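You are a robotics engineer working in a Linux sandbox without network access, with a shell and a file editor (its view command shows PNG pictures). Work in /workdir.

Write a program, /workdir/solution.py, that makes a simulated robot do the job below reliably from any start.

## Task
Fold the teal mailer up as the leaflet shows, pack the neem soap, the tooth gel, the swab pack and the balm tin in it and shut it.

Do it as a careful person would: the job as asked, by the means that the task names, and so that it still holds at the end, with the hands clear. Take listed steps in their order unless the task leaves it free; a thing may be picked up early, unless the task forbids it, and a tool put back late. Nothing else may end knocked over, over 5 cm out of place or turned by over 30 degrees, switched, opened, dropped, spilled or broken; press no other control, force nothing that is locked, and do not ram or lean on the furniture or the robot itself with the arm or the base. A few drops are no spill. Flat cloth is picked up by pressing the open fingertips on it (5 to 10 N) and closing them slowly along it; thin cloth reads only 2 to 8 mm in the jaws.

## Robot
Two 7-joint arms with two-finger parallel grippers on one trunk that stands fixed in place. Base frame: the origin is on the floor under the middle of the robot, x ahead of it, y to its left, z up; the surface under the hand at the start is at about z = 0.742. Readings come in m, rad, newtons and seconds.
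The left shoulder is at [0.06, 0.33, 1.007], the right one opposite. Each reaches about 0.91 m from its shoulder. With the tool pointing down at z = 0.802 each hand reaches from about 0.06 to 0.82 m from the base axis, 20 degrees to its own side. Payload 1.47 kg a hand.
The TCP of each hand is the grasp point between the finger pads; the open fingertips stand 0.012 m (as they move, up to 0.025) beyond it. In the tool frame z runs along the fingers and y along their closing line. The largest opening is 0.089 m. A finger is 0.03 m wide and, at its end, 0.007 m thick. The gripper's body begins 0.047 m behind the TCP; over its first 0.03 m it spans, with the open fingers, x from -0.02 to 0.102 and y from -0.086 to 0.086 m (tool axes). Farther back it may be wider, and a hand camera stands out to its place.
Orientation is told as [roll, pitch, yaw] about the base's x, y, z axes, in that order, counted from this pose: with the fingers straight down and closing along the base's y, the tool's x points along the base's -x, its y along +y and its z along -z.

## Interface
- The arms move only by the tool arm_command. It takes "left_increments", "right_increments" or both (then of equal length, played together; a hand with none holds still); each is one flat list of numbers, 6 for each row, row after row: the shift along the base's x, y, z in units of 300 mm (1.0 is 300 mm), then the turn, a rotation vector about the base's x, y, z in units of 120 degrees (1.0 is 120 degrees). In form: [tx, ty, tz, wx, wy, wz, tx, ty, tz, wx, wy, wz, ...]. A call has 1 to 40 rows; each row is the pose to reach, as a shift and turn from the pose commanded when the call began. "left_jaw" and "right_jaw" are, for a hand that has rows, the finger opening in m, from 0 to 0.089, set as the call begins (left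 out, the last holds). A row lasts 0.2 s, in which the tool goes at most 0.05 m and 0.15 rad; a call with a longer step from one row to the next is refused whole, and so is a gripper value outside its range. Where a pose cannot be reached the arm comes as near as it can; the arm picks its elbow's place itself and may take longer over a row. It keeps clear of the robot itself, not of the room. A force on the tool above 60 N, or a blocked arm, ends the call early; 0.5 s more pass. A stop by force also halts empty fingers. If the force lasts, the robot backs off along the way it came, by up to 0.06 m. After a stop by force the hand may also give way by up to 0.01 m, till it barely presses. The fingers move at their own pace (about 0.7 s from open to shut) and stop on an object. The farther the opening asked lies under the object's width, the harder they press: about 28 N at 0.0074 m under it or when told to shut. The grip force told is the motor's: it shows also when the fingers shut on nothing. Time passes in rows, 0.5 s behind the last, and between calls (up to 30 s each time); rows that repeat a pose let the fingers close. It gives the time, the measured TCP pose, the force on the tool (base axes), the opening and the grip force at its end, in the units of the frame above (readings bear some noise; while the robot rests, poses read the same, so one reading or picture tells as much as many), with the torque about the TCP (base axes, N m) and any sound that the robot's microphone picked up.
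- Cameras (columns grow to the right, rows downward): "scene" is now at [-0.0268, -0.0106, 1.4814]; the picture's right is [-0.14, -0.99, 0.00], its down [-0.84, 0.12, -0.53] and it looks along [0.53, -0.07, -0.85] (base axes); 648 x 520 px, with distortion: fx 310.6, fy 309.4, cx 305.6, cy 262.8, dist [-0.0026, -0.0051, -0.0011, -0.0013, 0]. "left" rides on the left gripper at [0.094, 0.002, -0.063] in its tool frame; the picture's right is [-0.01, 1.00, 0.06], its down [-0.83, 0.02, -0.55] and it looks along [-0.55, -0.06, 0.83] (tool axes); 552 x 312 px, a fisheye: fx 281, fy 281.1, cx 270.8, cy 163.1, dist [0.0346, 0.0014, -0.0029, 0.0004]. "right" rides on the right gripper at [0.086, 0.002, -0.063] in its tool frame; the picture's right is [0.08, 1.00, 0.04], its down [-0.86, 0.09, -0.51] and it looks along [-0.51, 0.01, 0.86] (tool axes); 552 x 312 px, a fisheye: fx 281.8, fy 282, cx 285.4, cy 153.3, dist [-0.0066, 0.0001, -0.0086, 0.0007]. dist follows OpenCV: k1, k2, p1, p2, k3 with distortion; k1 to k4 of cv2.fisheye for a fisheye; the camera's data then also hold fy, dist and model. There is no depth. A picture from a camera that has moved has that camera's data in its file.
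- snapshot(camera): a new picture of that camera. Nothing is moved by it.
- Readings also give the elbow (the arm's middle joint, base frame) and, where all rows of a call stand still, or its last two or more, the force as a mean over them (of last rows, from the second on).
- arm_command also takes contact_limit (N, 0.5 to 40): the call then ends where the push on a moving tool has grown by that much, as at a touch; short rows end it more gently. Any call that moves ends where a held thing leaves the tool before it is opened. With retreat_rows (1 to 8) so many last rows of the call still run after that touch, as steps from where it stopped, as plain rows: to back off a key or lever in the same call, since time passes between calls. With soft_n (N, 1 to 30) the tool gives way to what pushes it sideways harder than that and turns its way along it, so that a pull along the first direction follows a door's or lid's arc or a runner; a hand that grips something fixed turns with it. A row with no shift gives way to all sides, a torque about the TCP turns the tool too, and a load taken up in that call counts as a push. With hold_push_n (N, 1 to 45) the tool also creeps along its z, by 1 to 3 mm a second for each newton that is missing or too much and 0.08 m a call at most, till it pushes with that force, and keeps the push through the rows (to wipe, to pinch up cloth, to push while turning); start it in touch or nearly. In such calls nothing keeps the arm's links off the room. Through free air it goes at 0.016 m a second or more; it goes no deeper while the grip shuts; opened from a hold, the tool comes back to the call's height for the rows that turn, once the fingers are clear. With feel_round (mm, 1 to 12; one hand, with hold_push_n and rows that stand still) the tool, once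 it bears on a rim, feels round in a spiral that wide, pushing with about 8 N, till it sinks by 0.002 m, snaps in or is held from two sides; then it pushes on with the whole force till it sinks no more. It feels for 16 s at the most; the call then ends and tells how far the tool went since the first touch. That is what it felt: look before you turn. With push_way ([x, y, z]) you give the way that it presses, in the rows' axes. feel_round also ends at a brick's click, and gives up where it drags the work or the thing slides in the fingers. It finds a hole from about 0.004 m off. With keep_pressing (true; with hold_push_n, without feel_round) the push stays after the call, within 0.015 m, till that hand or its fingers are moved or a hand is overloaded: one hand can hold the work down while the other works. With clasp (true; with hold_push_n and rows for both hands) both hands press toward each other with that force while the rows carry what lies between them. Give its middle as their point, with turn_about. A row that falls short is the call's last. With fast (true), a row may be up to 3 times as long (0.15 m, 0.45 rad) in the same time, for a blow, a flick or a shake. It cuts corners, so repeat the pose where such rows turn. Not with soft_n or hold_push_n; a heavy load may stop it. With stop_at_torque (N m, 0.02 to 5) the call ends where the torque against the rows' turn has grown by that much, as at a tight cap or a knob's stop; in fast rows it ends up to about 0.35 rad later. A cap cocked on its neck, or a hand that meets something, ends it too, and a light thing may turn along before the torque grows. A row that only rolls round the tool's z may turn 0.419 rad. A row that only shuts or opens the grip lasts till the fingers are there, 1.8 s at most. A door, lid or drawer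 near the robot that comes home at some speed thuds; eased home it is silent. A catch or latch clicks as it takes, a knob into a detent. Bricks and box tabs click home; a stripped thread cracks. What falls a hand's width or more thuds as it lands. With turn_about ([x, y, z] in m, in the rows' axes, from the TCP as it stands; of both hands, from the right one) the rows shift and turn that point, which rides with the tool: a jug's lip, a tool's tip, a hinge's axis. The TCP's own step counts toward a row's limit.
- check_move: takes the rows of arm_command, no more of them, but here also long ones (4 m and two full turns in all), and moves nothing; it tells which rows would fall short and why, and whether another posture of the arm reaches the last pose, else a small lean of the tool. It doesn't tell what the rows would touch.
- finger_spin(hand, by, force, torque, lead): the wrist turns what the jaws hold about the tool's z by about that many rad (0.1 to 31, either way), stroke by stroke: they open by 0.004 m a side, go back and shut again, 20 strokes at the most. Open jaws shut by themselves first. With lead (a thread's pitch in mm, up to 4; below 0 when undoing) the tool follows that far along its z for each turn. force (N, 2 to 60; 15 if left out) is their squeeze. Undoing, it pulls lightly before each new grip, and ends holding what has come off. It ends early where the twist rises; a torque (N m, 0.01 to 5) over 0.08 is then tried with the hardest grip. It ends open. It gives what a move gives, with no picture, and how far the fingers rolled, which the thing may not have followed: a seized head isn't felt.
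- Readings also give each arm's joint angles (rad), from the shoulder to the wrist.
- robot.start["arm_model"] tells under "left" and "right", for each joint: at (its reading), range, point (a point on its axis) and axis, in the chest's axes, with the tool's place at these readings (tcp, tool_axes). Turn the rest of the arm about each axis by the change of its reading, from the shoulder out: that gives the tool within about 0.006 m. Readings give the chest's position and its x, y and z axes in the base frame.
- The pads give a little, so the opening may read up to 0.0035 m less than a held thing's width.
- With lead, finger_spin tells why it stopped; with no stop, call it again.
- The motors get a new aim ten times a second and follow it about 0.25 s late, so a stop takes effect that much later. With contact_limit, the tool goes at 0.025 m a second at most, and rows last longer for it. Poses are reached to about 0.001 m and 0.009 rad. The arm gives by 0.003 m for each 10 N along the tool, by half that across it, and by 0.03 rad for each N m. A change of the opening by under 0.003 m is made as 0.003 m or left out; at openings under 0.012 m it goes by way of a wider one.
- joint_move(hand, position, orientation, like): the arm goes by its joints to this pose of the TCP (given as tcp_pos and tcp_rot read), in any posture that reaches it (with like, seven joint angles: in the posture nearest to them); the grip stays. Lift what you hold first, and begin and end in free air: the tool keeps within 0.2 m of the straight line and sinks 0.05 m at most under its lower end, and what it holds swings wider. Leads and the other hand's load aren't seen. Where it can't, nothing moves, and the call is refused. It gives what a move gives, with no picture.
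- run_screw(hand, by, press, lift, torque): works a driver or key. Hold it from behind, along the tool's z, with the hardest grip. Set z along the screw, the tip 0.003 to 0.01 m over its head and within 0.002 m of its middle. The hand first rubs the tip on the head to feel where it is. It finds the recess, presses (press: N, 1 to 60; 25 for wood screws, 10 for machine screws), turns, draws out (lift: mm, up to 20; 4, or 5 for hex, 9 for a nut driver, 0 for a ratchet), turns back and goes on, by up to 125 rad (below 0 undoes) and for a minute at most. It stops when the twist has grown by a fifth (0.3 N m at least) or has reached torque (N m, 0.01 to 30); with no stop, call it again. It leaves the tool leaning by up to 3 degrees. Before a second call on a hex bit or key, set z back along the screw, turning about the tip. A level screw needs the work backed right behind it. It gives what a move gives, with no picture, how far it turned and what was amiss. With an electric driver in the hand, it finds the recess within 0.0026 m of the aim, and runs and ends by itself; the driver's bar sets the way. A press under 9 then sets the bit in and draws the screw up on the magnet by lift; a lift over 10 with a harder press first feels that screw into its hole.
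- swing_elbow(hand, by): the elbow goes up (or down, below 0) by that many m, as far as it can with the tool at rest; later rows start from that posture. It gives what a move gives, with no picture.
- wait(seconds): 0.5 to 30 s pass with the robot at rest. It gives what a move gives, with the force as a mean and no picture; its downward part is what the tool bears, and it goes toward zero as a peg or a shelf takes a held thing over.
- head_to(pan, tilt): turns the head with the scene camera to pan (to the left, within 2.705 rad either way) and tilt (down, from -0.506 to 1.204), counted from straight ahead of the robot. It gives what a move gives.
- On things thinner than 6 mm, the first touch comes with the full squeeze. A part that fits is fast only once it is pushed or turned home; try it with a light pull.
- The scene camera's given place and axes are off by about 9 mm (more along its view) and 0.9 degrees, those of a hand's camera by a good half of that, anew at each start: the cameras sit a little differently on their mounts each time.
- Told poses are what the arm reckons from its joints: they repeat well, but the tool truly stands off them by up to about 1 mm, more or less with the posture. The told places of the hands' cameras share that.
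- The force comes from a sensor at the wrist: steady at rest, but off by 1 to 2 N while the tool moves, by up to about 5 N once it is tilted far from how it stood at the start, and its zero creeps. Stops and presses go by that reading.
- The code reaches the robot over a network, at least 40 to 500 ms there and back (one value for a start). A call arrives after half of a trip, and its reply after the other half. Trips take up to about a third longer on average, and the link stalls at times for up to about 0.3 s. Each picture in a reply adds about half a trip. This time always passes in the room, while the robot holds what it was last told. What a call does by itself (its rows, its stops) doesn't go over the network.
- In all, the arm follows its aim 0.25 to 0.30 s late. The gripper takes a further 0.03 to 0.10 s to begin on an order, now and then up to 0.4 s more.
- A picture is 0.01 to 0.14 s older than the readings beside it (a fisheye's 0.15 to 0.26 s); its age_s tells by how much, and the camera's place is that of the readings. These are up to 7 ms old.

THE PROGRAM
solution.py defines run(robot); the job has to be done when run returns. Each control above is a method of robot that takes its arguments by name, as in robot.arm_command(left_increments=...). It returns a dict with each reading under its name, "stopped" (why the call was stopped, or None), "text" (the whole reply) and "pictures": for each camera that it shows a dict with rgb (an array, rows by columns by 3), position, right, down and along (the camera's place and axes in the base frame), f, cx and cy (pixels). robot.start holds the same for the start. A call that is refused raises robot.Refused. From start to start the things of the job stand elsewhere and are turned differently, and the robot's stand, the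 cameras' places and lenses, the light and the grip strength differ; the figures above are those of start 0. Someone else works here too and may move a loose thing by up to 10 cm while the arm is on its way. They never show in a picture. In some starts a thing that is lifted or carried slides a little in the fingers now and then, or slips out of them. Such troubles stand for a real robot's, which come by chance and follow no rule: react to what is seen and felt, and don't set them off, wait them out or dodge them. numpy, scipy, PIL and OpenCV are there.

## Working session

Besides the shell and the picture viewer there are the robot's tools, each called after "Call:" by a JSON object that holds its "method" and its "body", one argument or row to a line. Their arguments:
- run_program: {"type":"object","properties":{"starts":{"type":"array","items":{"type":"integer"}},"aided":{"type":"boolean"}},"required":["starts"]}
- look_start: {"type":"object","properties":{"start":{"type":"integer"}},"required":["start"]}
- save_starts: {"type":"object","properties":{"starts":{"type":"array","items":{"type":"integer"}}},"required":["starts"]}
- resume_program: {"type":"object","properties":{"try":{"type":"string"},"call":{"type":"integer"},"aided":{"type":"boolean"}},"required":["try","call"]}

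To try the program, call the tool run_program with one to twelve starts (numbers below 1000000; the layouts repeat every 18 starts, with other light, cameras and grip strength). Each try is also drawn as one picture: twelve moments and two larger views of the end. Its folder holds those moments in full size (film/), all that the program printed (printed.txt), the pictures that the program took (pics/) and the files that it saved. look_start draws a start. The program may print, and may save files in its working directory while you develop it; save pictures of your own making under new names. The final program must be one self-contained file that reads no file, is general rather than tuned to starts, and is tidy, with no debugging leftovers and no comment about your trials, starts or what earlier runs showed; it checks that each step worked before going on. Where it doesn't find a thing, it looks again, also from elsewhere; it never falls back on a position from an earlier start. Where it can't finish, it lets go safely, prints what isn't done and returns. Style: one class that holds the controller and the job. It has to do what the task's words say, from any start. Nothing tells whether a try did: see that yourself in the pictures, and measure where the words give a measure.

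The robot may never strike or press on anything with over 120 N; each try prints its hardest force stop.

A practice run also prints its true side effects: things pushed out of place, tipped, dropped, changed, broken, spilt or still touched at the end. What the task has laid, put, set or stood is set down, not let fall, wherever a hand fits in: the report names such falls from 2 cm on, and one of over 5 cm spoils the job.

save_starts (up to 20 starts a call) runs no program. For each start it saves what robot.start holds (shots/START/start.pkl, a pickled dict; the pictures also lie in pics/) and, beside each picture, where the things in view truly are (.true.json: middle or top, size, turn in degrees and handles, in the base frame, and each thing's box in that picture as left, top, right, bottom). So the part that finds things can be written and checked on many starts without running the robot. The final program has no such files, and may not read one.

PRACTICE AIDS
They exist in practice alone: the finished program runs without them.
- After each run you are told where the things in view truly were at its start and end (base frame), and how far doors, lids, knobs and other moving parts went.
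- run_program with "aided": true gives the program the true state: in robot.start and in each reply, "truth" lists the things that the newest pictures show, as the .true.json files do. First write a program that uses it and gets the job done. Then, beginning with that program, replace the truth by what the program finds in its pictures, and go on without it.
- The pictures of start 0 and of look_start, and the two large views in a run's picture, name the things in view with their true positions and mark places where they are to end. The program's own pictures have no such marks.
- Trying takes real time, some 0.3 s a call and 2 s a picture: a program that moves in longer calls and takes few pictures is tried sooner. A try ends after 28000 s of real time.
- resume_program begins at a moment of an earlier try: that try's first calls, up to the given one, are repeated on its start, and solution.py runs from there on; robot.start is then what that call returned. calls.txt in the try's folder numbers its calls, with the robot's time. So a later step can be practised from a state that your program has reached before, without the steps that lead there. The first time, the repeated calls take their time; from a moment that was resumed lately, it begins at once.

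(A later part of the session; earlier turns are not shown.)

View /workdir/tmp/m0.png

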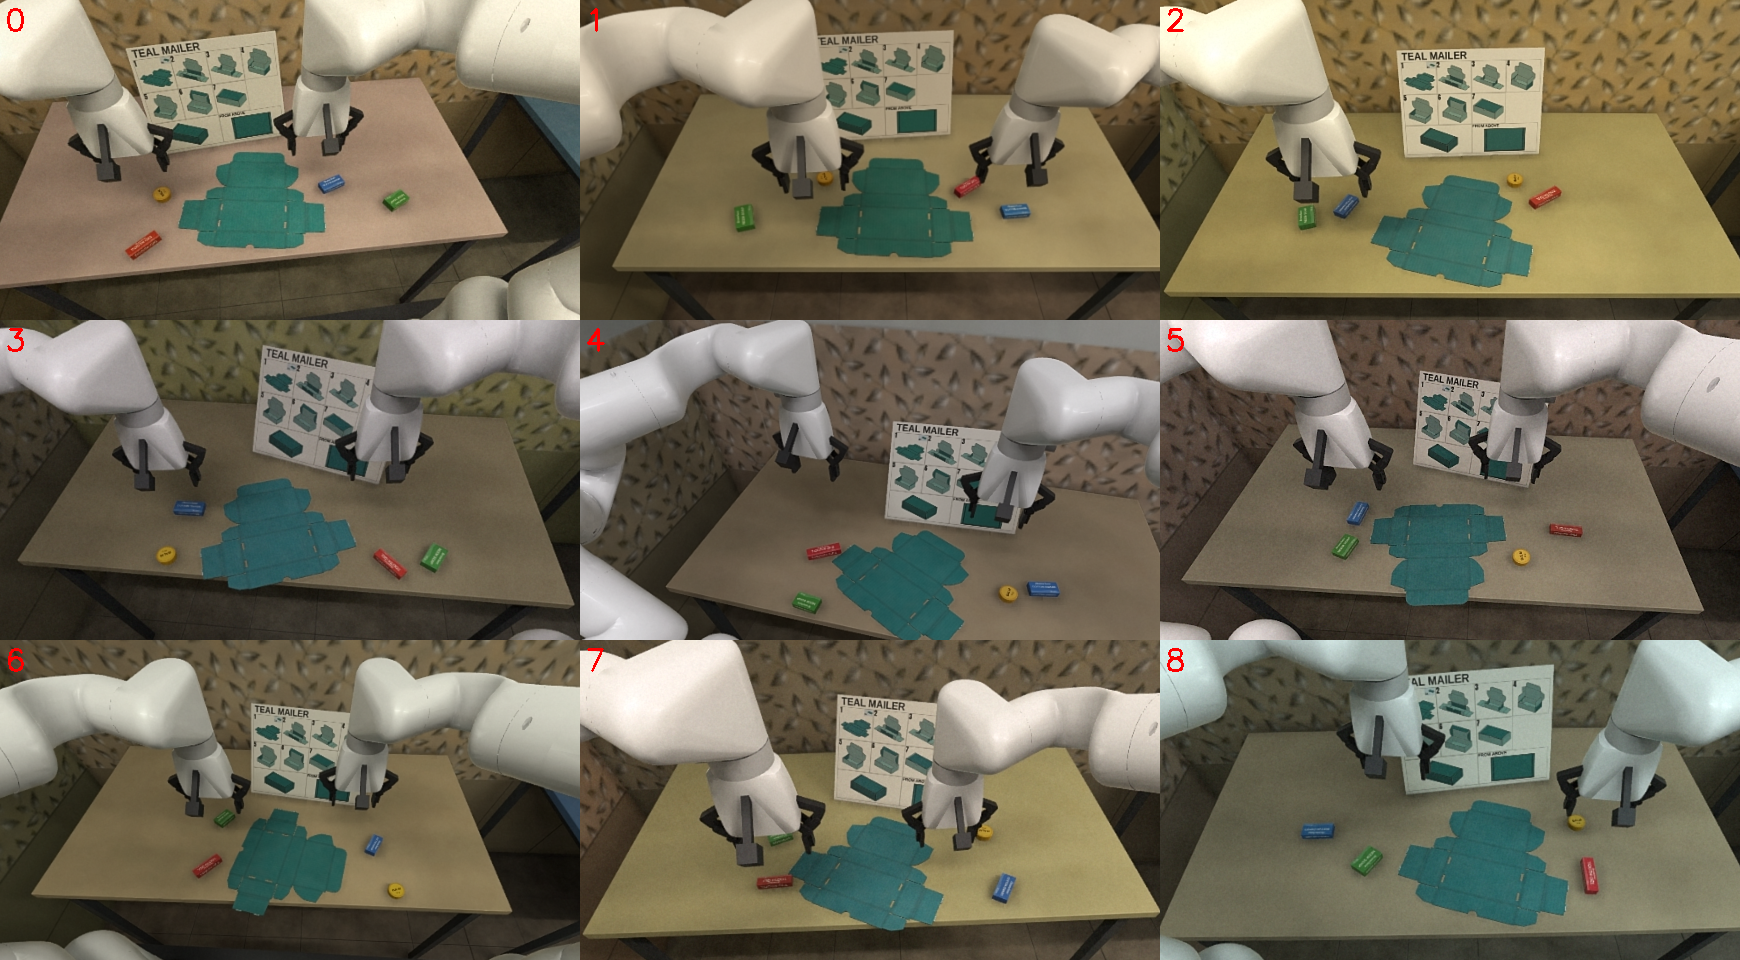

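View /workdir/tmp/m1.png

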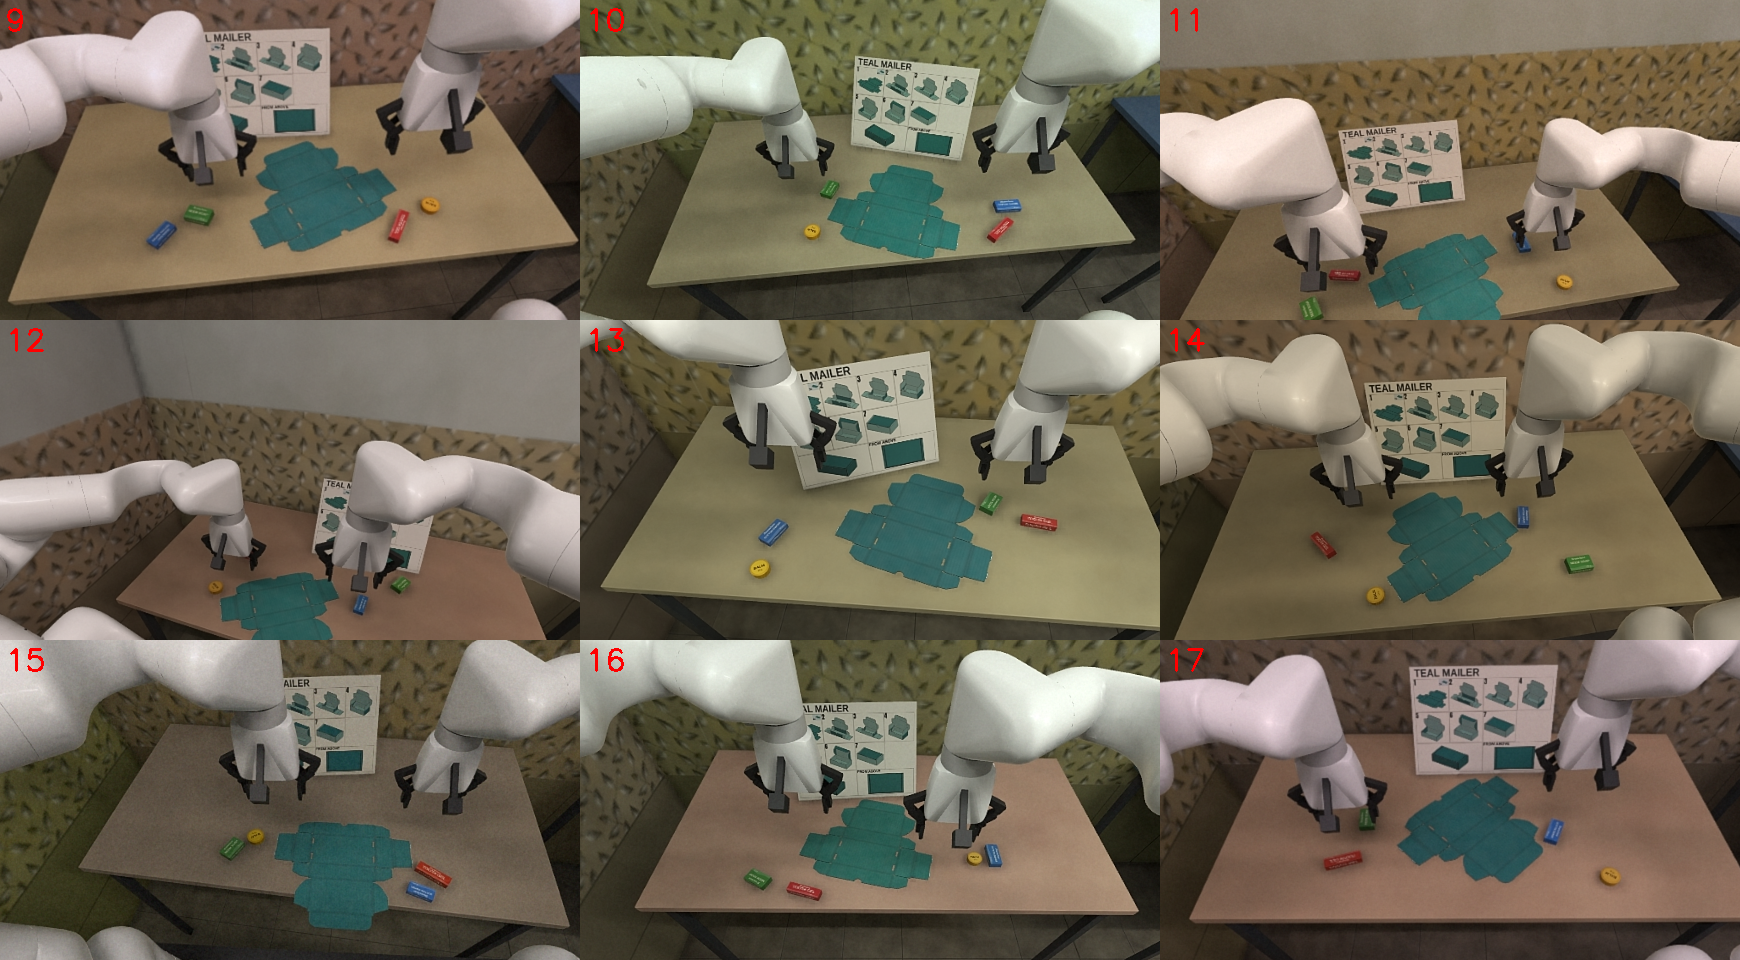

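```bash
cd /workdir && python3 - <<'E'
import json,numpy as np,collections
np.set_printoptions(precision=1,suppress=True)
acc=collections.defaultdict(lambda: collections.defaultdict(list))
for i in range(18):
    d={}
    for c in ['scene','left','right']:
        for t in json.load(open(f'/workdir/shots/{i}/pics/000_{c}.true.json'))['things']:
            d[t['name']]=t
    m=d['teal mailer']; c=np.array(m['centre']); a=np.radians(m['yaw'])
    R=np.array([[np.cos(a),-np.sin(a),0],[np.sin(a),np.cos(a),0],[0,0,1]])
    for n,t in d.items():
        if 'moves' in t:
            acc[n]['centre'].append(R.T@(np.array(t['centre'])-c)*1000)
            acc[n]['pivot'].append(R.T@(np.array(t['pivot'])-c)*1000)
            acc[n]['axis'].append(R.T@(np.array(t['axis'])))
            if 'handles' in t: acc[n]['h'].append(R.T@(np.array(t['handles'][0])-c)*1000)
            acc[n]['so'].append(t['shut_open']); acc[n]['now'].append([abs(t['now'])])
for n in sorted(acc):
    print(n,len(acc[n]['centre']),{k:np.mean(v,0) for k,v in acc[n].items()})
import pickle
for i in range(18):
    s=pickle.load(open(f'shots/{i}/start.pkl','rb'))
    print(i,s['left_tcp_pos'],s['right_tcp_pos'],s['head pan, tilt'],s['left_joint angles'],s['right_joint angles'])
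    for h in ['left','right']:
        p=s['pictures'][h]; print('    ',h,(p['position']-s[h+'_tcp_pos'])*1000,np.round(p['along'],2).tolist(),p['f'],p['rgb'].shape)
    p=s['pictures']['scene']; print('    ',p['position'].round(3).tolist(),p['f'],p['rgb'].shape)
E
```

```text
teal mailer back wall 11 {'centre': array([ 0.2, 77.3,  0. ]), 'pivot': array([ 0.2, 52.5,  0. ]), 'axis': array([1., 0., 0.]), 'so': array([90.,  0.]), 'now': array([0.])}
teal mailer front wall 10 {'centre': array([ -0.1, -76.6,   0. ]), 'pivot': array([  0.2, -52.3,   0. ]), 'axis': array([-1.,  0.,  0.]), 'so': array([90.,  0.]), 'now': array([0.])}
teal mailer left back ear 9 {'centre': array([-117.3,   75.5,    0. ]), 'pivot': array([-94.9,  77.7,   0. ]), 'axis': array([0., 1., 0.]), 'h': array([-135.4,   71.6,    0. ]), 'so': array([90.,  0.]), 'now': array([0.])}
teal mailer left front ear 13 {'centre': array([-117.4,  -75.9,    0. ]), 'pivot': array([-94.6, -77.8,   0. ]), 'axis': array([-0.,  1.,  0.]), 'h': array([-135.3,  -71.9,    0. ]), 'so': array([90.,  0.]), 'now': array([0.])}
teal mailer left inner wall 13 {'centre': array([-178. ,   -0.1,    0. ]), 'pivot': array([-154.1,   -0.1,    0. ]), 'axis': array([-0.,  1.,  0.]), 'h': array([-194.3,   -0.3,    0. ]), 'so': array([90.,  0.]), 'now': array([0.])}
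teal mailer left lid wing 10 {'centre': array([-104.5,  153.6,    0. ]), 'pivot': array([-87.1, 150.6,   0. ]), 'axis': array([-0.,  1.,  0.]), 'h': array([-119.,  165.,    0.]), 'so': array([90.,  0.]), 'now': array([0.])}
teal mailer left outer wall 13 {'centre': array([-122.9,   -0.2,    0. ]), 'pivot': array([-98.2,  -0.2,   0. ]), 'axis': array([-0.,  1.,  0.]), 'so': array([90.,  0.]), 'now': array([0.])}
teal mailer left wall top 13 {'centre': array([-150.7,   -0.2,    0. ]), 'pivot': array([-147.2,   -0.2,    0. ]), 'axis': array([-0.,  1.,  0.]), 'so': array([90.,  0.]), 'now': array([0.])}
teal mailer lid 10 {'centre': array([ -0.3, 152.4,   0. ]), 'pivot': array([ -0.2, 101.3,   0. ]), 'axis': array([1., 0., 0.]), 'so': array([90.,  0.]), 'now': array([0.])}
teal mailer right back ear 11 {'centre': array([117.5,  75.8,   0. ]), 'pivot': array([94.8, 77.8,  0. ]), 'axis': array([ 0., -1.,  0.]), 'h': array([135.5,  71.8,   0. ]), 'so': array([90.,  0.]), 'now': array([0.])}
teal mailer right front ear 13 {'centre': array([117.8, -75.4,   0. ]), 'pivot': array([ 95.1, -77.6,   0. ]), 'axis': array([ 0., -1.,  0.]), 'h': array([135.7, -71.4,   0. ]), 'so': array([90.,  0.]), 'now': array([0.])}
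teal mailer right inner wall 13 {'centre': array([178.2,   0.4,   0. ]), 'pivot': array([154.2,   0.5,   0. ]), 'axis': array([ 0., -1.,  0.]), 'h': array([194.5,   0.5,   0. ]), 'so': array([90.,  0.]), 'now': array([0.])}
teal mailer right lid wing 11 {'centre': array([104.1, 153.9,   0. ]), 'pivot': array([ 86.7, 151.1,   0. ]), 'axis': array([ 0., -1.,  0.]), 'h': array([118.5, 165.4,   0. ]), 'so': array([90.,  0.]), 'now': array([0.])}
teal mailer right outer wall 13 {'centre': array([123.2,   0.3,   0. ]), 'pivot': array([98.4,  0.2,  0. ]), 'axis': array([ 0., -1.,  0.]), 'so': array([90.,  0.]), 'now': array([0.])}
teal mailer right wall top 13 {'centre': array([151. ,   0.4,   0. ]), 'pivot': array([147.3,   0.4,   0. ]), 'axis': array([ 0., -1.,  0.]), 'so': array([90.,  0.]), 'now': array([0.])}
teal mailer tuck flap 4 {'centre': array([ -0.6, 224.4,   0. ]), 'pivot': array([ -0.5, 203.2,   0. ]), 'axis': array([1., 0., 0.]), 'h': array([ -0.2, 237.4,   0. ]), 'so': array([90.,  0.]), 'now': array([0.])}
0 [0.4127, 0.209, 1.0371] [0.4412, -0.1403, 1.0156] [-0.14, 1.009] [1.239, -0.517, -0.731, 2.185, -0.342, 1.367, -2.494] [1.138, -0.218, -0.62, 2.086, -0.133, 1.234, -2.567]
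     left [-94.7   2.9  62.7] [0.55, -0.06, -0.83] 281.0 (312, 552, 3)
     right [-86.7   2.8  62.9] [0.51, 0.01, -0.86] 281.8 (312, 552, 3)
     [-0.027, -0.011, 1.481] 310.6 (520, 648, 3)
1 [0.3835, 0.077, 1.0544] [0.4324, -0.2827, 1.0032] [-0.066, 0.918] [0.759, -0.232, -0.086, 2.035, -0.019, 1.34, -2.461] [1.463, -0.817, -1.009, 2.231, -0.667, 1.454, -2.419]
     left [-90.9  -3.2  59.7] [0.49, 0.05, -0.87] 284.3 (312, 552, 3)
     right [-93.3  -2.3  64.7] [0.55, 0.05, -0.83] 277.3 (312, 552, 3)
     [-0.02, -0.006, 1.489] 353.1 (520, 648, 3)
2 [0.4187, 0.1972, 1.0681] [0.4599, -0.6561, 1.0906] [-0.019, 0.904] [1.257, -0.464, -0.716, 2.07, -0.3, 1.438, -2.505] [-0.236, 0.154, -0.501, 1.52, 0.073, 1.485, 2.405]
     left [-92.8  -3.   63.2] [0.46, -0.0, -0.89] 274.1 (312, 552, 3)
     right [-94.4   1.6  60.1] [0.45, -0.01, -0.89] 282.4 (312, 552, 3)
     [-0.019, -0.002, 1.49] 360.6 (520, 648, 3)
3 [0.468, 0.2574, 0.9804] [0.4362, -0.1549, 1.0199] [-0.038, 0.988] [1.592, -0.654, -1.171, 2.169, -0.62, 1.318, -2.456] [1.157, -0.271, -0.648, 2.11, -0.171, 1.255, -2.559]
     left [-94.5  -3.   62. ] [0.53, 0.06, -0.85] 286.7 (312, 552, 3)
     right [-85.3  -2.9  62. ] [0.48, -0.01, -0.88] 272.0 (312, 552, 3)
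     [-0.025, -0.003, 1.483] 331.9 (520, 648, 3)
4 [0.5134, 0.388, 1.051] [0.514, -0.0203, 1.0353] [0.325, 0.859] [1.62, -0.806, -1.234, 1.827, -0.75, 1.627, -2.676] [0.274, 0.264, 0.382, 1.534, -0.099, 1.363, -2.477]
     left [-88.9  -4.9  63.9] [0.56, -0.02, -0.83] 283.5 (312, 552, 3)
     right [-92.8  -4.2  61.5] [0.57, 0.05, -0.82] 301.4 (312, 552, 3)
     [-0.02, 0.028, 1.494] 328.0 (520, 648, 3)
5 [0.376, 0.2704, 1.087] [0.4622, -0.0202, 1.0599] [0.131, 0.937] [1.23, -0.766, -0.677, 2.157, -0.45, 1.625, -2.459] [0.508, 0.098, 0.159, 1.658, -0.016, 1.386, -2.473]
     left [-88.8   6.3  63.2] [0.48, -0.0, -0.88] 291.0 (312, 552, 3)
     right [-88.4  -4.   63.9] [0.48, -0.06, -0.88] 272.4 (312, 552, 3)
     [-0.022, 0.01, 1.487] 301.8 (520, 648, 3)
6 [0.4084, 0.218, 1.0278] [0.4532, -0.0968, 1.0207] [0.045, 0.974] [0.534, -0.389, -0.188, 2.243, -0.075, 1.283, -2.761] [0.475, -0.072, 0.058, 1.965, 0.005, 1.246, -2.609]
     left [-96.9   3.4  63.5] [0.5, -0.03, -0.86] 264.0 (312, 552, 3)
     right [-87.1  -4.4  63.8] [0.5, 0.04, -0.87] 274.7 (312, 552, 3)
     [-0.024, 0.004, 1.484] 269.6 (520, 648, 3)
7 [0.3613, 0.1516, 1.0893] [0.4417, -0.138, 0.9916] [-0.099, 0.902] [1.108, -0.487, -0.433, 2.101, -0.197, 1.489, -2.405] [1.007, -0.18, -0.506, 2.138, -0.096, 1.162, -2.597]
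     left [-91.8   3.8  60.6] [0.56, 0.05, -0.83] 274.0 (312, 552, 3)
     right [-91.4  -2.7  59. ] [0.55, 0.0, -0.83] 292.7 (312, 552, 3)
     [-0.019, -0.008, 1.49] 356.9 (520, 648, 3)
8 [0.4345, 0.1597, 1.0736] [0.4194, -0.1947, 1.0273] [0.112, 0.977] [0.887, -0.251, -0.4, 1.976, -0.098, 1.4, -2.627] [1.147, -0.421, -0.663, 2.183, -0.264, 1.306, -2.545]
     left [-85.6  -6.1  58.2] [0.47, -0.04, -0.88] 282.2 (312, 552, 3)
     right [-91.8  -0.8  59.5] [0.58, -0.05, -0.81] 306.5 (312, 552, 3)
     [-0.022, 0.009, 1.48] 362.5 (520, 648, 3)
9 [0.4515, 0.1017, 0.9955] [0.3842, -0.2576, 1.0837] [-0.136, 0.946] [0.422, -0.072, 0.103, 2.039, 0.007, 1.175, -2.618] [1.103, -0.654, -0.616, 2.154, -0.36, 1.548, -2.543]
     left [-94.1  -0.9  61.2] [0.58, 0.03, -0.82] 270.3 (312, 552, 3)
     right [-89.4  -4.3  61. ] [0.57, -0.05, -0.82] 282.3 (312, 552, 3)
     [-0.022, -0.011, 1.486] 341.0 (520, 648, 3)
10 [0.4924, 0.1962, 0.982] [0.3926, -0.2446, 1.0782] [-0.051, 0.927] [0.339, -0.065, -0.037, 2.07, -0.003, 1.136, -2.838] [1.115, -0.606, -0.625, 2.143, -0.34, 1.513, -2.543]
     left [-84.2  -2.   58.1] [0.56, 0.07, -0.83] 269.2 (312, 552, 3)
     right [-92.    5.8  63.9] [0.56, -0.01, -0.83] 278.9 (312, 552, 3)
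     [-0.02, -0.004, 1.488] 287.4 (520, 648, 3)
11 [0.3592, 0.1575, 1.0867] [0.4748, -0.2436, 0.9901] [-0.119, 0.735] [1.037, -0.492, -0.387, 2.122, -0.182, 1.482, -2.431] [1.47, -0.428, -1.11, 2.136, -0.405, 1.234, -2.604]
     left [-95.5   4.2  64.5] [0.45, 0.02, -0.89] 270.5 (312, 552, 3)
     right [-88.8   3.1  60.4] [0.44, 0.03, -0.9] 276.4 (312, 552, 3)
     [-0.01, -0.011, 1.504] 308.2 (520, 648, 3)
12 [0.4663, 0.2598, 0.9759] [0.3901, -0.0403, 1.0702] [0.188, 0.73] [-1.503, 0.74, 1.955, 2.173, -0.695, 1.36, -2.398] [0.644, -0.138, 0.07, 1.894, 0.009, 1.384, -2.426]
     left [-89.8   5.3  59.6] [0.52, 0.05, -0.86] 280.8 (312, 552, 3)
     right [-88.1   1.6  58.7] [0.49, -0.06, -0.87] 278.8 (312, 552, 3)
     [-0.01, 0.018, 1.505] 275.0 (520, 648, 3)
13 [0.42, 0.1944, 1.0754] [0.452, -0.1947, 1.0276] [0.038, 0.969] [1.443, -0.534, -0.827, 2.037, -0.386, 1.492, -2.421] [1.66, -0.564, -1.072, 2.066, -0.496, 1.391, -2.386]
     left [-88.1   0.5  62.3] [0.51, -0.07, -0.86] 283.9 (312, 552, 3)
     right [-91.   -1.5  60. ] [0.44, 0.03, -0.9] 273.6 (312, 552, 3)
     [-0.023, 0.003, 1.484] 341.1 (520, 648, 3)
14 [0.4477, 0.1174, 1.0159] [0.4127, -0.21, 1.0219] [-0.154, 1.002] [0.588, -0.119, -0.082, 2.032, -0.01, 1.229, -2.632] [1.136, -0.476, -0.672, 2.231, -0.3, 1.307, -2.538]
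     left [-86.3   1.6  60.5] [0.47, -0.01, -0.88] 288.3 (312, 552, 3)
     right [-91.5   1.   63. ] [0.44, 0.01, -0.9] 297.1 (312, 552, 3)
     [-0.026, -0.012, 1.482] 310.4 (520, 648, 3)
15 [0.3758, 0.1104, 1.0748] [0.417, -0.2012, 1.0162] [0.066, 1.019] [0.881, -0.328, -0.229, 2.054, -0.073, 1.407, -2.464] [1.143, -0.44, -0.674, 2.224, -0.283, 1.281, -2.541]
     left [-85.6   0.4  58.1] [0.44, -0.05, -0.9] 266.4 (312, 552, 3)
     right [-87.1  -1.3  61.1] [0.49, 0.05, -0.87] 273.8 (312, 552, 3)
     [-0.027, 0.005, 1.481] 289.9 (520, 648, 3)
16 [0.4289, 0.1742, 1.073] [0.3771, -0.1074, 1.0718] [0.044, 0.949] [1.281, -0.377, -0.726, 2.005, -0.25, 1.428, -2.513] [0.937, -0.325, -0.272, 2.056, -0.087, 1.4, -2.447]
     left [-86.2   0.1  59.9] [0.57, 0.06, -0.82] 291.8 (312, 552, 3)
     right [-92.5  -4.8  63.1] [0.51, 0.04, -0.86] 283.7 (312, 552, 3)
     [-0.022, 0.004, 1.486] 306.0 (520, 648, 3)
17 [0.435, 0.1583, 0.9995] [0.431, -0.2691, 1.0548] [-0.093, 0.983] [0.862, -0.23, -0.398, 2.171, -0.096, 1.185, -2.63] [1.468, -0.747, -0.93, 2.101, -0.574, 1.548, -2.438]
     left [-93.1  -6.2  59.1] [0.59, -0.06, -0.81] 272.7 (312, 552, 3)
     right [-85.    4.5  61.9] [0.59, 0.05, -0.81] 258.4 (312, 552, 3)
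     [-0.024, -0.007, 1.483] 347.0 (520, 648, 3)
```

```bash
cd /workdir && mkdir -p dev && cat > dev/lib.py <<'E'
import numpy as np, cv2, pickle, time
from scipy.spatial.transform import Rotation as Rot, Slerp
np.set_printoptions(precision=4, suppress=True, linewidth=200)
R0 = np.diag([-1.0, 1.0, -1.0])
def rx(a): return Rot.from_euler('x', a, degrees=True).as_matrix()
def ry(a): return Rot.from_euler('y', a, degrees=True).as_matrix()
def rz(a): return Rot.from_euler('z', a, degrees=True).as_matrix()
def rpy2R(r): return Rot.from_euler('xyz', r).as_matrix() @ R0
def R2rpy(R): return Rot.from_matrix(R @ R0.T).as_euler('xyz')
def project(c, P):
    P = np.asarray(P, float)
    d = P - c['position']
    x, y, z = d @ np.asarray(c['right']), d @ np.asarray(c['down']), d @ np.asarray(c['along'])
    k = c['dist']
    if c['model'] == 'fisheye':
        r = np.hypot(x, y) + 1e-12
        t = np.arctan2(r, z); t2 = t * t
        s = t * (1 + t2 * (k[0] + t2 * (k[1] + t2 * (k[2] + t2 * k[3])))) / r
        u, v = x * s, y * s
    else:
        z = np.maximum(z, 1e-3)
        a, b = x / z, y / z; r2 = a * a + b * b
        g = 1 + r2 * (k[0] + r2 * (k[1] + r2 * k[4]))
        u = a * g + 2 * k[2] * a * b + k[3] * (r2 + 2 * a * a)
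        v = b * g + k[2] * (r2 + 2 * b * b) + 2 * k[3] * a * b
    return np.stack([c['cx'] + c['f'] * u, c['cy'] + c['fy'] * v], -1)
def rays(c, px):
    px = np.asarray(px, float).reshape(-1, 1, 2)
    K = np.array([[c['f'], 0, c['cx']], [0, c['fy'], c['cy']], [0, 0, 1.]])
    if c['model'] == 'fisheye':
        n = cv2.fisheye.undistortPoints(px, K, np.asarray(c['dist'], float))
    else:
        n = cv2.undistortPoints(px, K, np.asarray(c['dist'], float))
    n = n.reshape(-1, 2)
    d = n[:, :1] * np.asarray(c['right']) + n[:, 1:] * np.asarray(c['down']) + np.asarray(c['along'])
    return d / np.linalg.norm(d, axis=1, keepdims=True)
def on_plane(c, px, z):
    d = rays(c, px); p = np.asarray(c['position'])
    return p + d * ((z - p[2]) / d[:, 2:])
E
python3 - <<'E'
import sys; sys.path.insert(0,'/workdir/dev')
from lib import *
s=pickle.load(open('/workdir/shots/0/start.pkl','rb'))
c=s['pictures']['scene']
print(on_plane(c,[(185,193),(303,177),(0,325),(527,273),(440,119)],0.742))
d=rays(c,[(146,88),(296,70)]);print(d,c['position'])
for x in (0.75,0.8,0.85,0.9): print(c['position']+d*((x-c['position'][0])/d[:,:1]))
im=cv2.imread('/workdir/shots/2/pics/000_scene.png')[80:205,250:415]
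cv2.imwrite('/workdir/tmp/a.png',cv2.resize(im,None,fx=7,fy=7,interpolation=cv2.INTER_CUBIC))
E
```

```text
[[ 0.7587  0.2772  0.742 ]
 [ 0.7796 -0.1158  0.742 ]
 [ 0.3576  0.7083  0.742 ]
 [ 0.3152 -0.6786  0.742 ]
 [ 1.0333 -0.7028  0.742 ]]
[[ 0.8529  0.2915 -0.433 ]
 [ 0.8944 -0.1005 -0.4359]] [-0.0268 -0.0106  1.4814]
[[ 0.75    0.2549  1.087 ]
 [ 0.75   -0.0979  1.1028]]
[[ 0.8     0.272   1.0616]
 [ 0.8    -0.1035  1.0785]]
[[ 0.85    0.2891  1.0363]
 [ 0.85   -0.1091  1.0541]]
[[ 0.9     0.3062  1.0109]
 [ 0.9    -0.1147  1.0297]]
```

View /workdir/tmp/a.png

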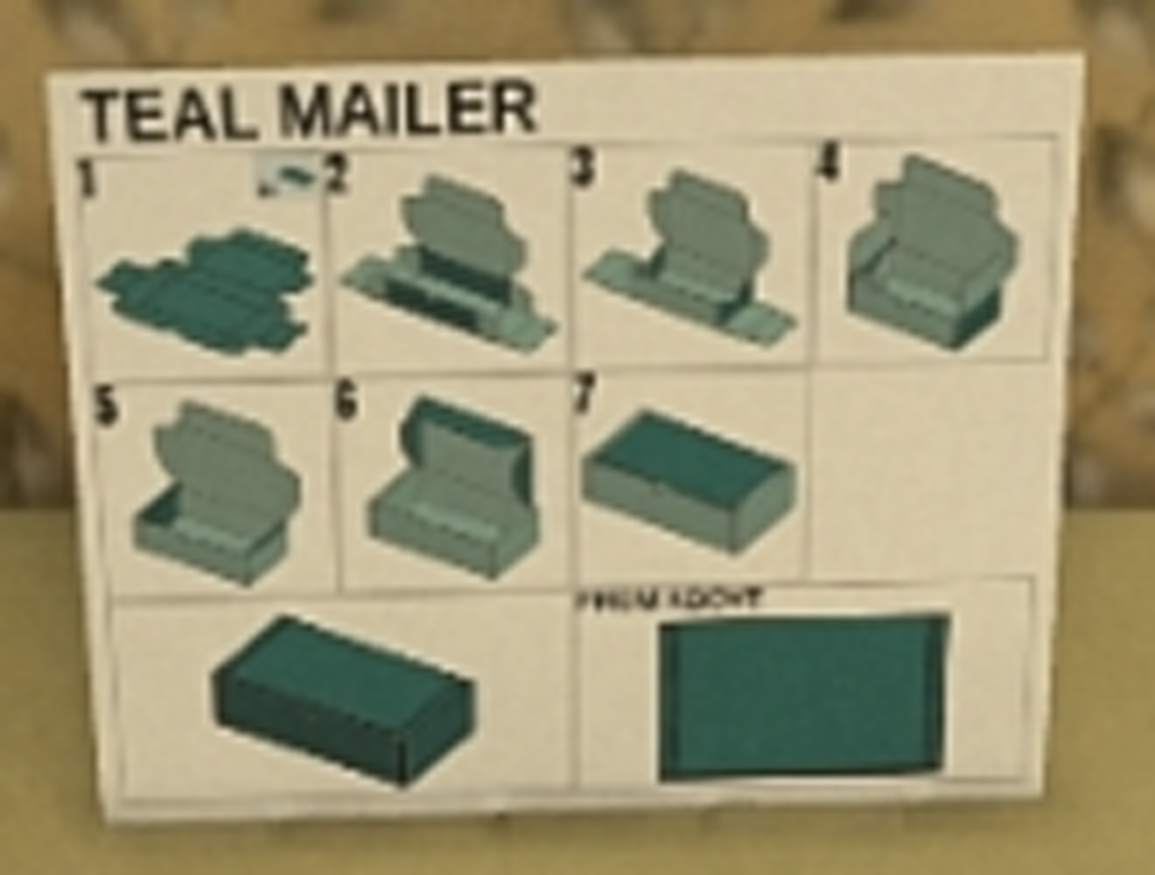

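```bash
cd /workdir && cat >> dev/lib.py <<'E'

class Bot:
    def __init__(s, robot):
        s.r = robot; s.last = robot.start; s.n = 0
        s.sync()
    def sync(s, hands=('left', 'right')):
        if not hasattr(s, 'cmd'): s.cmd = {}
        for h in hands: s.cmd[h] = s.pose(h)
    def pose(s, h):
        return np.array(s.last[h + '_tcp_pos'], float), rpy2R(s.last[h + '_tcp_rot'])
    def snap(s, cam, name=None):
        r = s.r.snapshot(camera=cam)
        p = r['pictures'][cam]
        if name: pickle.dump(dict(pic=p, truth=r.get('truth'), last={k: v for k, v in s.last.items() if k != 'pictures'}), open(name + '.pkl', 'wb'))
        s.truth = r.get('truth')
        return p
    def go(s, left=None, right=None, lj=None, rj=None, step=0.04, astep=0.13, hold=0, **kw):
        """left/right: list of (pos,R) waypoints"""
        W = {h: ([w] if isinstance(w, tuple) else list(w)) for h, w in (('left', left), ('right', right)) if w is not None}
        for h, j in (('left', lj), ('right', rj)):
            if j is not None and h not in W: W[h] = [s.cmd[h]]
        m = max(len(w) for w in W.values())
        for h in W: W[h] = [s.cmd[h]] + W[h] + [W[h][-1]] * (m - len(W[h]))
        rows = {h: [] for h in W}
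        for i in range(m):
            n = 1
            for h in W:
                (p0, A), (p1, B) = W[h][i], W[h][i + 1]
                n = max(n, int(np.ceil(np.linalg.norm(np.array(p1) - p0) / step - 1e-6)), int(np.ceil(Rot.from_matrix(B @ A.T).magnitude() / astep - 1e-6)))
            for h in W:
                (p0, A), (p1, B) = W[h][i], W[h][i + 1]
                rv = Rot.from_matrix(B @ A.T).as_rotvec()
                for k in range(1, n + 1):
                    rows[h].append((np.array(p0) + (np.array(p1) - p0) * k / n, Rot.from_rotvec(rv * k / n).as_matrix() @ A))
        for h in rows: rows[h] += [rows[h][-1]] * hold
        N = len(next(iter(rows.values())))
        for a in range(0, N, 40):
            args = dict(kw)
            for h in rows:
                p0, A = s.cmd[h]
                args[h + '_increments'] = [float(v) for p, B in rows[h][a:a + 40] for v in np.r_[(p - p0) / 0.3, Rot.from_matrix(B @ A.T).as_rotvec() / np.radians(120)]]
            if lj is not None: args['left_jaw'] = lj
            if rj is not None: args['right_jaw'] = rj
            s.last = s.r.arm_command(**args)
            if s.last['stopped']:
                print('STOPPED', s.last['stopped']); s.sync(rows); break
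            for h in rows: s.cmd[h] = rows[h][a:a + 40][-1]
            if 'hold_push_n' in kw or 'soft_n' in kw: s.sync(rows)
        return s.last
    def rep(s, tag=''):
        L = s.last
        print(f"[{tag}] t={L['clock']}", *[f"| {h[0].upper()} err={np.round((s.pose(h)[0]-s.cmd[h][0])*1000,1).tolist()} {np.degrees(Rot.from_matrix(s.pose(h)[1]@s.cmd[h][1].T).magnitude()):.1f}d F={L[h+'_wrist_force']} w={L[h+'_gripper_width']*1000:.1f} g={L[h+'_grip_force']}" for h in ('left', 'right')])
E
cat > dev/mk.sh <<'E'
#!/bin/bash
cd /workdir/dev; cat "$@" > /workdir/solution.py; python3 -m py_compile /workdir/solution.py
E
chmod +x dev/mk.sh
cat > dev/e1.py <<'E'
def run(robot):
    b = Bot(robot)
    print([a for a in dir(robot) if not a.startswith('_')])
    print(robot.start.get('truth'))
    t=time.time()
    r = b.go(left=(np.array([0.42, 0.33, 1.03]), R0), right=(np.array([0.60, 0.0, 0.97]), ry(-25) @ R0))
    print(r['text'], r.keys(), r['pictures'].keys(), time.time()-t)
    b.go(right=(np.array([0.66, 0.07, 0.98]), ry(-35) @ R0)); b.rep()
    b.snap('right', 'leaf')
    b.go(right=(np.array([0.74, 0.17, 1.06]), ry(-35) @ R0)); b.rep()
    b.snap('right', 'leaf2')
    b.go(right=(np.array([0.74, 0.0, 1.06]), ry(-35) @ R0)); b.rep()
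    b.snap('right', 'leaf3')
    for i,(x, y) in enumerate([(0.66, -0.08), (0.52, -0.13), (0.44, -0.10), (0.42, 0.02)]):
        b.go(right=(np.array([x, y, 0.80]), ry(15) @ R0)); b.rep()
        b.snap('right', f'blank{i}')
    b.go(right=(np.array([0.55, 0.0, 1.02]), ry(25) @ R0)); b.rep()
    b.snap('right', 'blankall')
    # look at the left gripper with the right camera
    b.go(right=(np.array([0.45, -0.10, 1.02]), rz(90) @ ry(-50) @ R0)); b.rep()
    for k,(yaw) in enumerate((-90, 0)):
        for j in (0.089, 0.045, 0.0):
            b.go(left=(np.array([0.45, 0.10, 0.87]), rz(yaw) @ R0), lj=j, hold=4); b.rep()
            b.snap('right', f'grip{k}_{int(j*1000)}')
    print(b.last['text'])
E
dev/mk.sh lib.py e1.py
```

```text
(no output)
```

Call:
{"method": "run_program", "body": {
  "starts": [0],
  "aided": true
}}

```text
start 0: the program ran to its end; ended at 46 s after 30 calls; force stops 0; side effects: none; picture: runs/002_start0/film.png
truly, at the start (base frame, m): teal mailer middle [0.463, 0.013, 0.744], turned -100.0 degrees; neem soap middle [0.455, -0.401, 0.753], turned 117.0 degrees; teal mailer inside top [0.467, 0.012, 0.745], turned -100.0 degrees; tooth gel middle [0.404, 0.303, 0.753], turned -53.0 degrees; swab pack middle [0.54, -0.229, 0.751], turned -70.0 degrees; balm tin middle [0.566, 0.267, 0.752], turned 33.0 degrees; teal mailer right wall top middle [0.438, -0.136, 0.744], turned to 0.0 degrees (shut 90.0, open 0.0); teal mailer right inner wall middle [0.434, -0.163, 0.744], turned to 0.0 degrees (shut 90.0, open 0.0); teal mailer right outer wall middle [0.443, -0.109, 0.744], turned to 0.0 degrees (shut 90.0, open 0.0); teal mailer right back ear middle [0.518, -0.116, 0.744], turned to 0.0 degrees (shut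 90.0, open 0.0); teal mailer right front ear middle [0.369, -0.091, 0.744], turned to -0.0 degrees (shut 90.0, open 0.0); teal mailer left front ear middle [0.408, 0.141, 0.744], turned to -0.0 degrees (shut 90.0, open 0.0); teal mailer left inner wall middle [0.493, 0.188, 0.744], turned to 0.0 degrees (shut 90.0, open 0.0); teal mailer left wall top middle [0.488, 0.161, 0.744], turned to 0.0 degrees (shut 90.0, open 0.0); teal mailer left outer wall middle [0.483, 0.134, 0.744], turned to 0.0 degrees (shut 90.0, open 0.0); teal mailer right lid wing middle [0.597, -0.116, 0.744], turned to 0.0 degrees (shut 90.0, open 0.0)
truly, at the end (base frame, m): teal mailer middle [0.463, 0.013, 0.744], turned -100.0 degrees; neem soap middle [0.455, -0.401, 0.753], turned 117.0 degrees; teal mailer inside top [0.467, 0.012, 0.745], turned -100.0 degrees; tooth gel middle [0.404, 0.303, 0.753], turned -53.0 degrees; swab pack middle [0.516, -0.237, 0.751], turned -78.0 degrees; balm tin middle [0.566, 0.267, 0.752], turned 33.0 degrees; teal mailer left outer wall middle [0.483, 0.134, 0.744], turned to 0.0 degrees (shut 90.0, open 0.0); teal mailer left front ear middle [0.408, 0.141, 0.744], turned to -0.0 degrees (shut 90.0, open 0.0); teal mailer left wall top middle [0.488, 0.161, 0.744], turned to 0.0 degrees (shut 90.0, open 0.0); teal mailer left inner wall middle [0.493, 0.188, 0.744], turned to 0.0 degrees (shut 90.0, open 0.0); teal mailer left back ear middle [0.557, 0.116, 0.744], turned to 0.0 degrees (shut 90.0, open 0.0); teal mailer front wall middle [0.387, 0.025, 0.744], turned to 0.0 degrees (shut 90.0, open 0.0); teal mailer back wall middle [0.539, 0.0, 0.744], turned to -0.0 degrees (shut 90.0, open 0.0); teal mailer left lid wing middle [0.632, 0.09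, 0.744], turned to 0.0 degrees (shut 90.0, open 0.0); teal mailer right outer wall middle [0.443, -0.109, 0.744], turned to 0.0 degrees (shut 90.0, open 0.0); teal mailer right wall top middle [0.438, -0.136, 0.744], turned to 0.0 degrees (shut 90.0, open 0.0)
truly, parts that move: teal mailer right wall top turns from 90 (shut) to 0 (open) degrees: 0 at the start, 0 to 0 on the way, 0 at the end; teal mailer right inner wall turns from 90 (shut) to 0 (open) degrees: 0 at the start, 0 to 0 on the way, 0 at the end; teal mailer right outer wall turns from 90 (shut) to 0 (open) degrees: 0 at the start, 0 to 0 on the way, 0 at the end; teal mailer right back ear turns from 90 (shut) to 0 (open) degrees: 0 at the start, 0 to 0 on the way, 0 at the end; teal mailer right front ear turns from 90 (shut) to 0 (open) degrees: -0 at the start, -0 to -0 on the way, -0 at the end; teal mailer left front ear turns from 90 (shut) to 0 (open) degrees: -0 at the start, -0 to -0 on the way, -0 at the end; teal mailer left inner wall turns from 90 (shut) to 0 (open) degrees: 0 at the start, 0 to 0 on the way, 0 at the end; teal mailer left wall top turns from 90 (shut) to 0 (open) degrees: 0 at the start, 0 to 0 on the way, 0 at the end
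27.3] 0.5d F=[0.6, 0.2, 0.6] w=88.7 g=0.0
[] t=14.7 | L err=[-0.1, -0.1, -0.3] 0.2d F=[-0.3, 0.2, 0.3] w=88.7 g=0.0 | R err=[-27.8, -36.3, -26.8] 0.4d F=[2.1, -1.1, 5.0] w=90.0 g=1.8
[] t=17.4 | L err=[-0.1, -0.1, -0.3] 0.2d F=[-0.1, 0.3, -0.1] w=88.7 g=0.0 | R err=[-28.8, -36.3, -28.9] 0.2d F=[-0.1, 0.1, 0.2] w=88.7 g=0.1
[] t=19.4 | L err=[0.0, 0.0, -0.3] 0.2d F=[0.0, 0.3, -0.1] w=88.7 g=0.0 | R err=[-28.6, -36.4, -29.5] 0.2d F=[0.3, 0.0, -0.3] w=88.7 g=0.0
[] t=22.2 | L err=[-0.2, -0.2, -0.3] 0.2d F=[-0.2, 0.1, -0.1] w=88.7 g=0.0 | R err=[-29.2, -37.1, -28.5] 0.1d F=[-0.1, 0.3, 0.3] w=88.7 g=0.0
[] t=26.5 | L err=[-0.1, 0.0, -0.4] 0.2d F=[0.2, 0.0, 0.2] w=88.7 g=0.1 | R err=[-10.0, -15.4, -27.7] 22.2d F=[-0.4, 0.0, 0.6] w=88.7 g=0.1
[] t=29.8 | L err=[-5.0, 35.5, 24.3] 13.9d F=[0.0, 0.1, 0.2] w=88.7 g=0.0 | R err=[-10.1, -15.8, -27.7] 22.3d F=[-0.7, -0.3, 0.6] w=88.7 g=0.1
[] t=32.5 | L err=[-4.8, 35.7, 24.9] 14.0d F=[0.0, -0.1, 0.1] w=44.8 g=0.1 | R err=[-10.2, -15.4, -27.7] 22.3d F=[-0.6, -0.1, 0.6] w=88.7 g=0.1
[] t=35.1 | L err=[-4.8, 35.7, 24.9] 14.0d F=[0.1, -0.1, 0.1] w=0.0 g=22.5 | R err=[-10.2, -15.4, -27.7] 22.3d F=[-0.7, -0.3, 0.8] w=88.7 g=0.0
[] t=39.8 | L err=[-4.5, 35.7, 24.0] 13.9d F=[0.1, -0.2, 0.0] w=88.7 g=0.1 | R err=[-10.2, -15.4, -27.7] 22.3d F=[-0.7, -0.1, 0.8] w=88.7 g=0.1
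[] t=42.5 | L err=[-4.6, 35.7, 24.0] 13.9d F=[0.2, 0.0, 0.1] w=44.8 g=0.1 | R err=[-10.2, -15.4, -27.7] 22.3d F=[-0.8, -0.1, 0.6] w=88.7 g=0.0
[] t=45.1 | L err=[-4.6, 35.7, 24.0] 13.9d F=[0.1, 0.0, 0.1] w=0.0 g=22.6 | R err=[-10.2, -15.4, -27.7] 22.3d F=[-0.6, -0.1, 0.6] w=88.7 g=0.0
clock: 45.1
left_tcp_pos: [0.4454, 0.1357, 0.894]
left_tcp_rot: [0.004, 0.0, 0.243]
left_wrist_force: [0.1, 0.0, 0.1]
left_mean force: [0.07, -0.08, 0.09]
left_ft_torque: [0.01, 0.02, 0.0]
left_gripper_width: 0.0
left_grip_force: 22.6
left_joint angles: [2.342, -1.634, -1.18, 2.169, -1.396, 1.932, -1.51]
left_elbow: [0.299, 0.507, 1.008]
right_tcp_pos: [0.4398, -0.1154, 0.9923]
right_tcp_rot: [0.215, -0.634, 1.157]
right_wrist_force: [-0.6, -0.1, 0.6]
right_mean force: [-0.65, -0.13, 0.68]
right_ft_torque: [0.0, -0.06, -0.06]
right_gripper_width: 0.0887
right_grip_force: 0.0
right_joint angles: [-0.941, 2.053, 2.208, 2.316, -1.37, 1.702, -3.065]
right_elbow: [0.256, -0.5271, 0.8991]
left joints allow a turn about the tool's z of: [1.571, -4.712]
chest position: [-0.0002, -0.0001, 1.007]
chest axes: [[1.0, 0.0, 0.0], [0.0, 1.0, 0.0], [0.0, 0.0, 1.0]]
head pan, tilt: [-0.14, 1.009]
```

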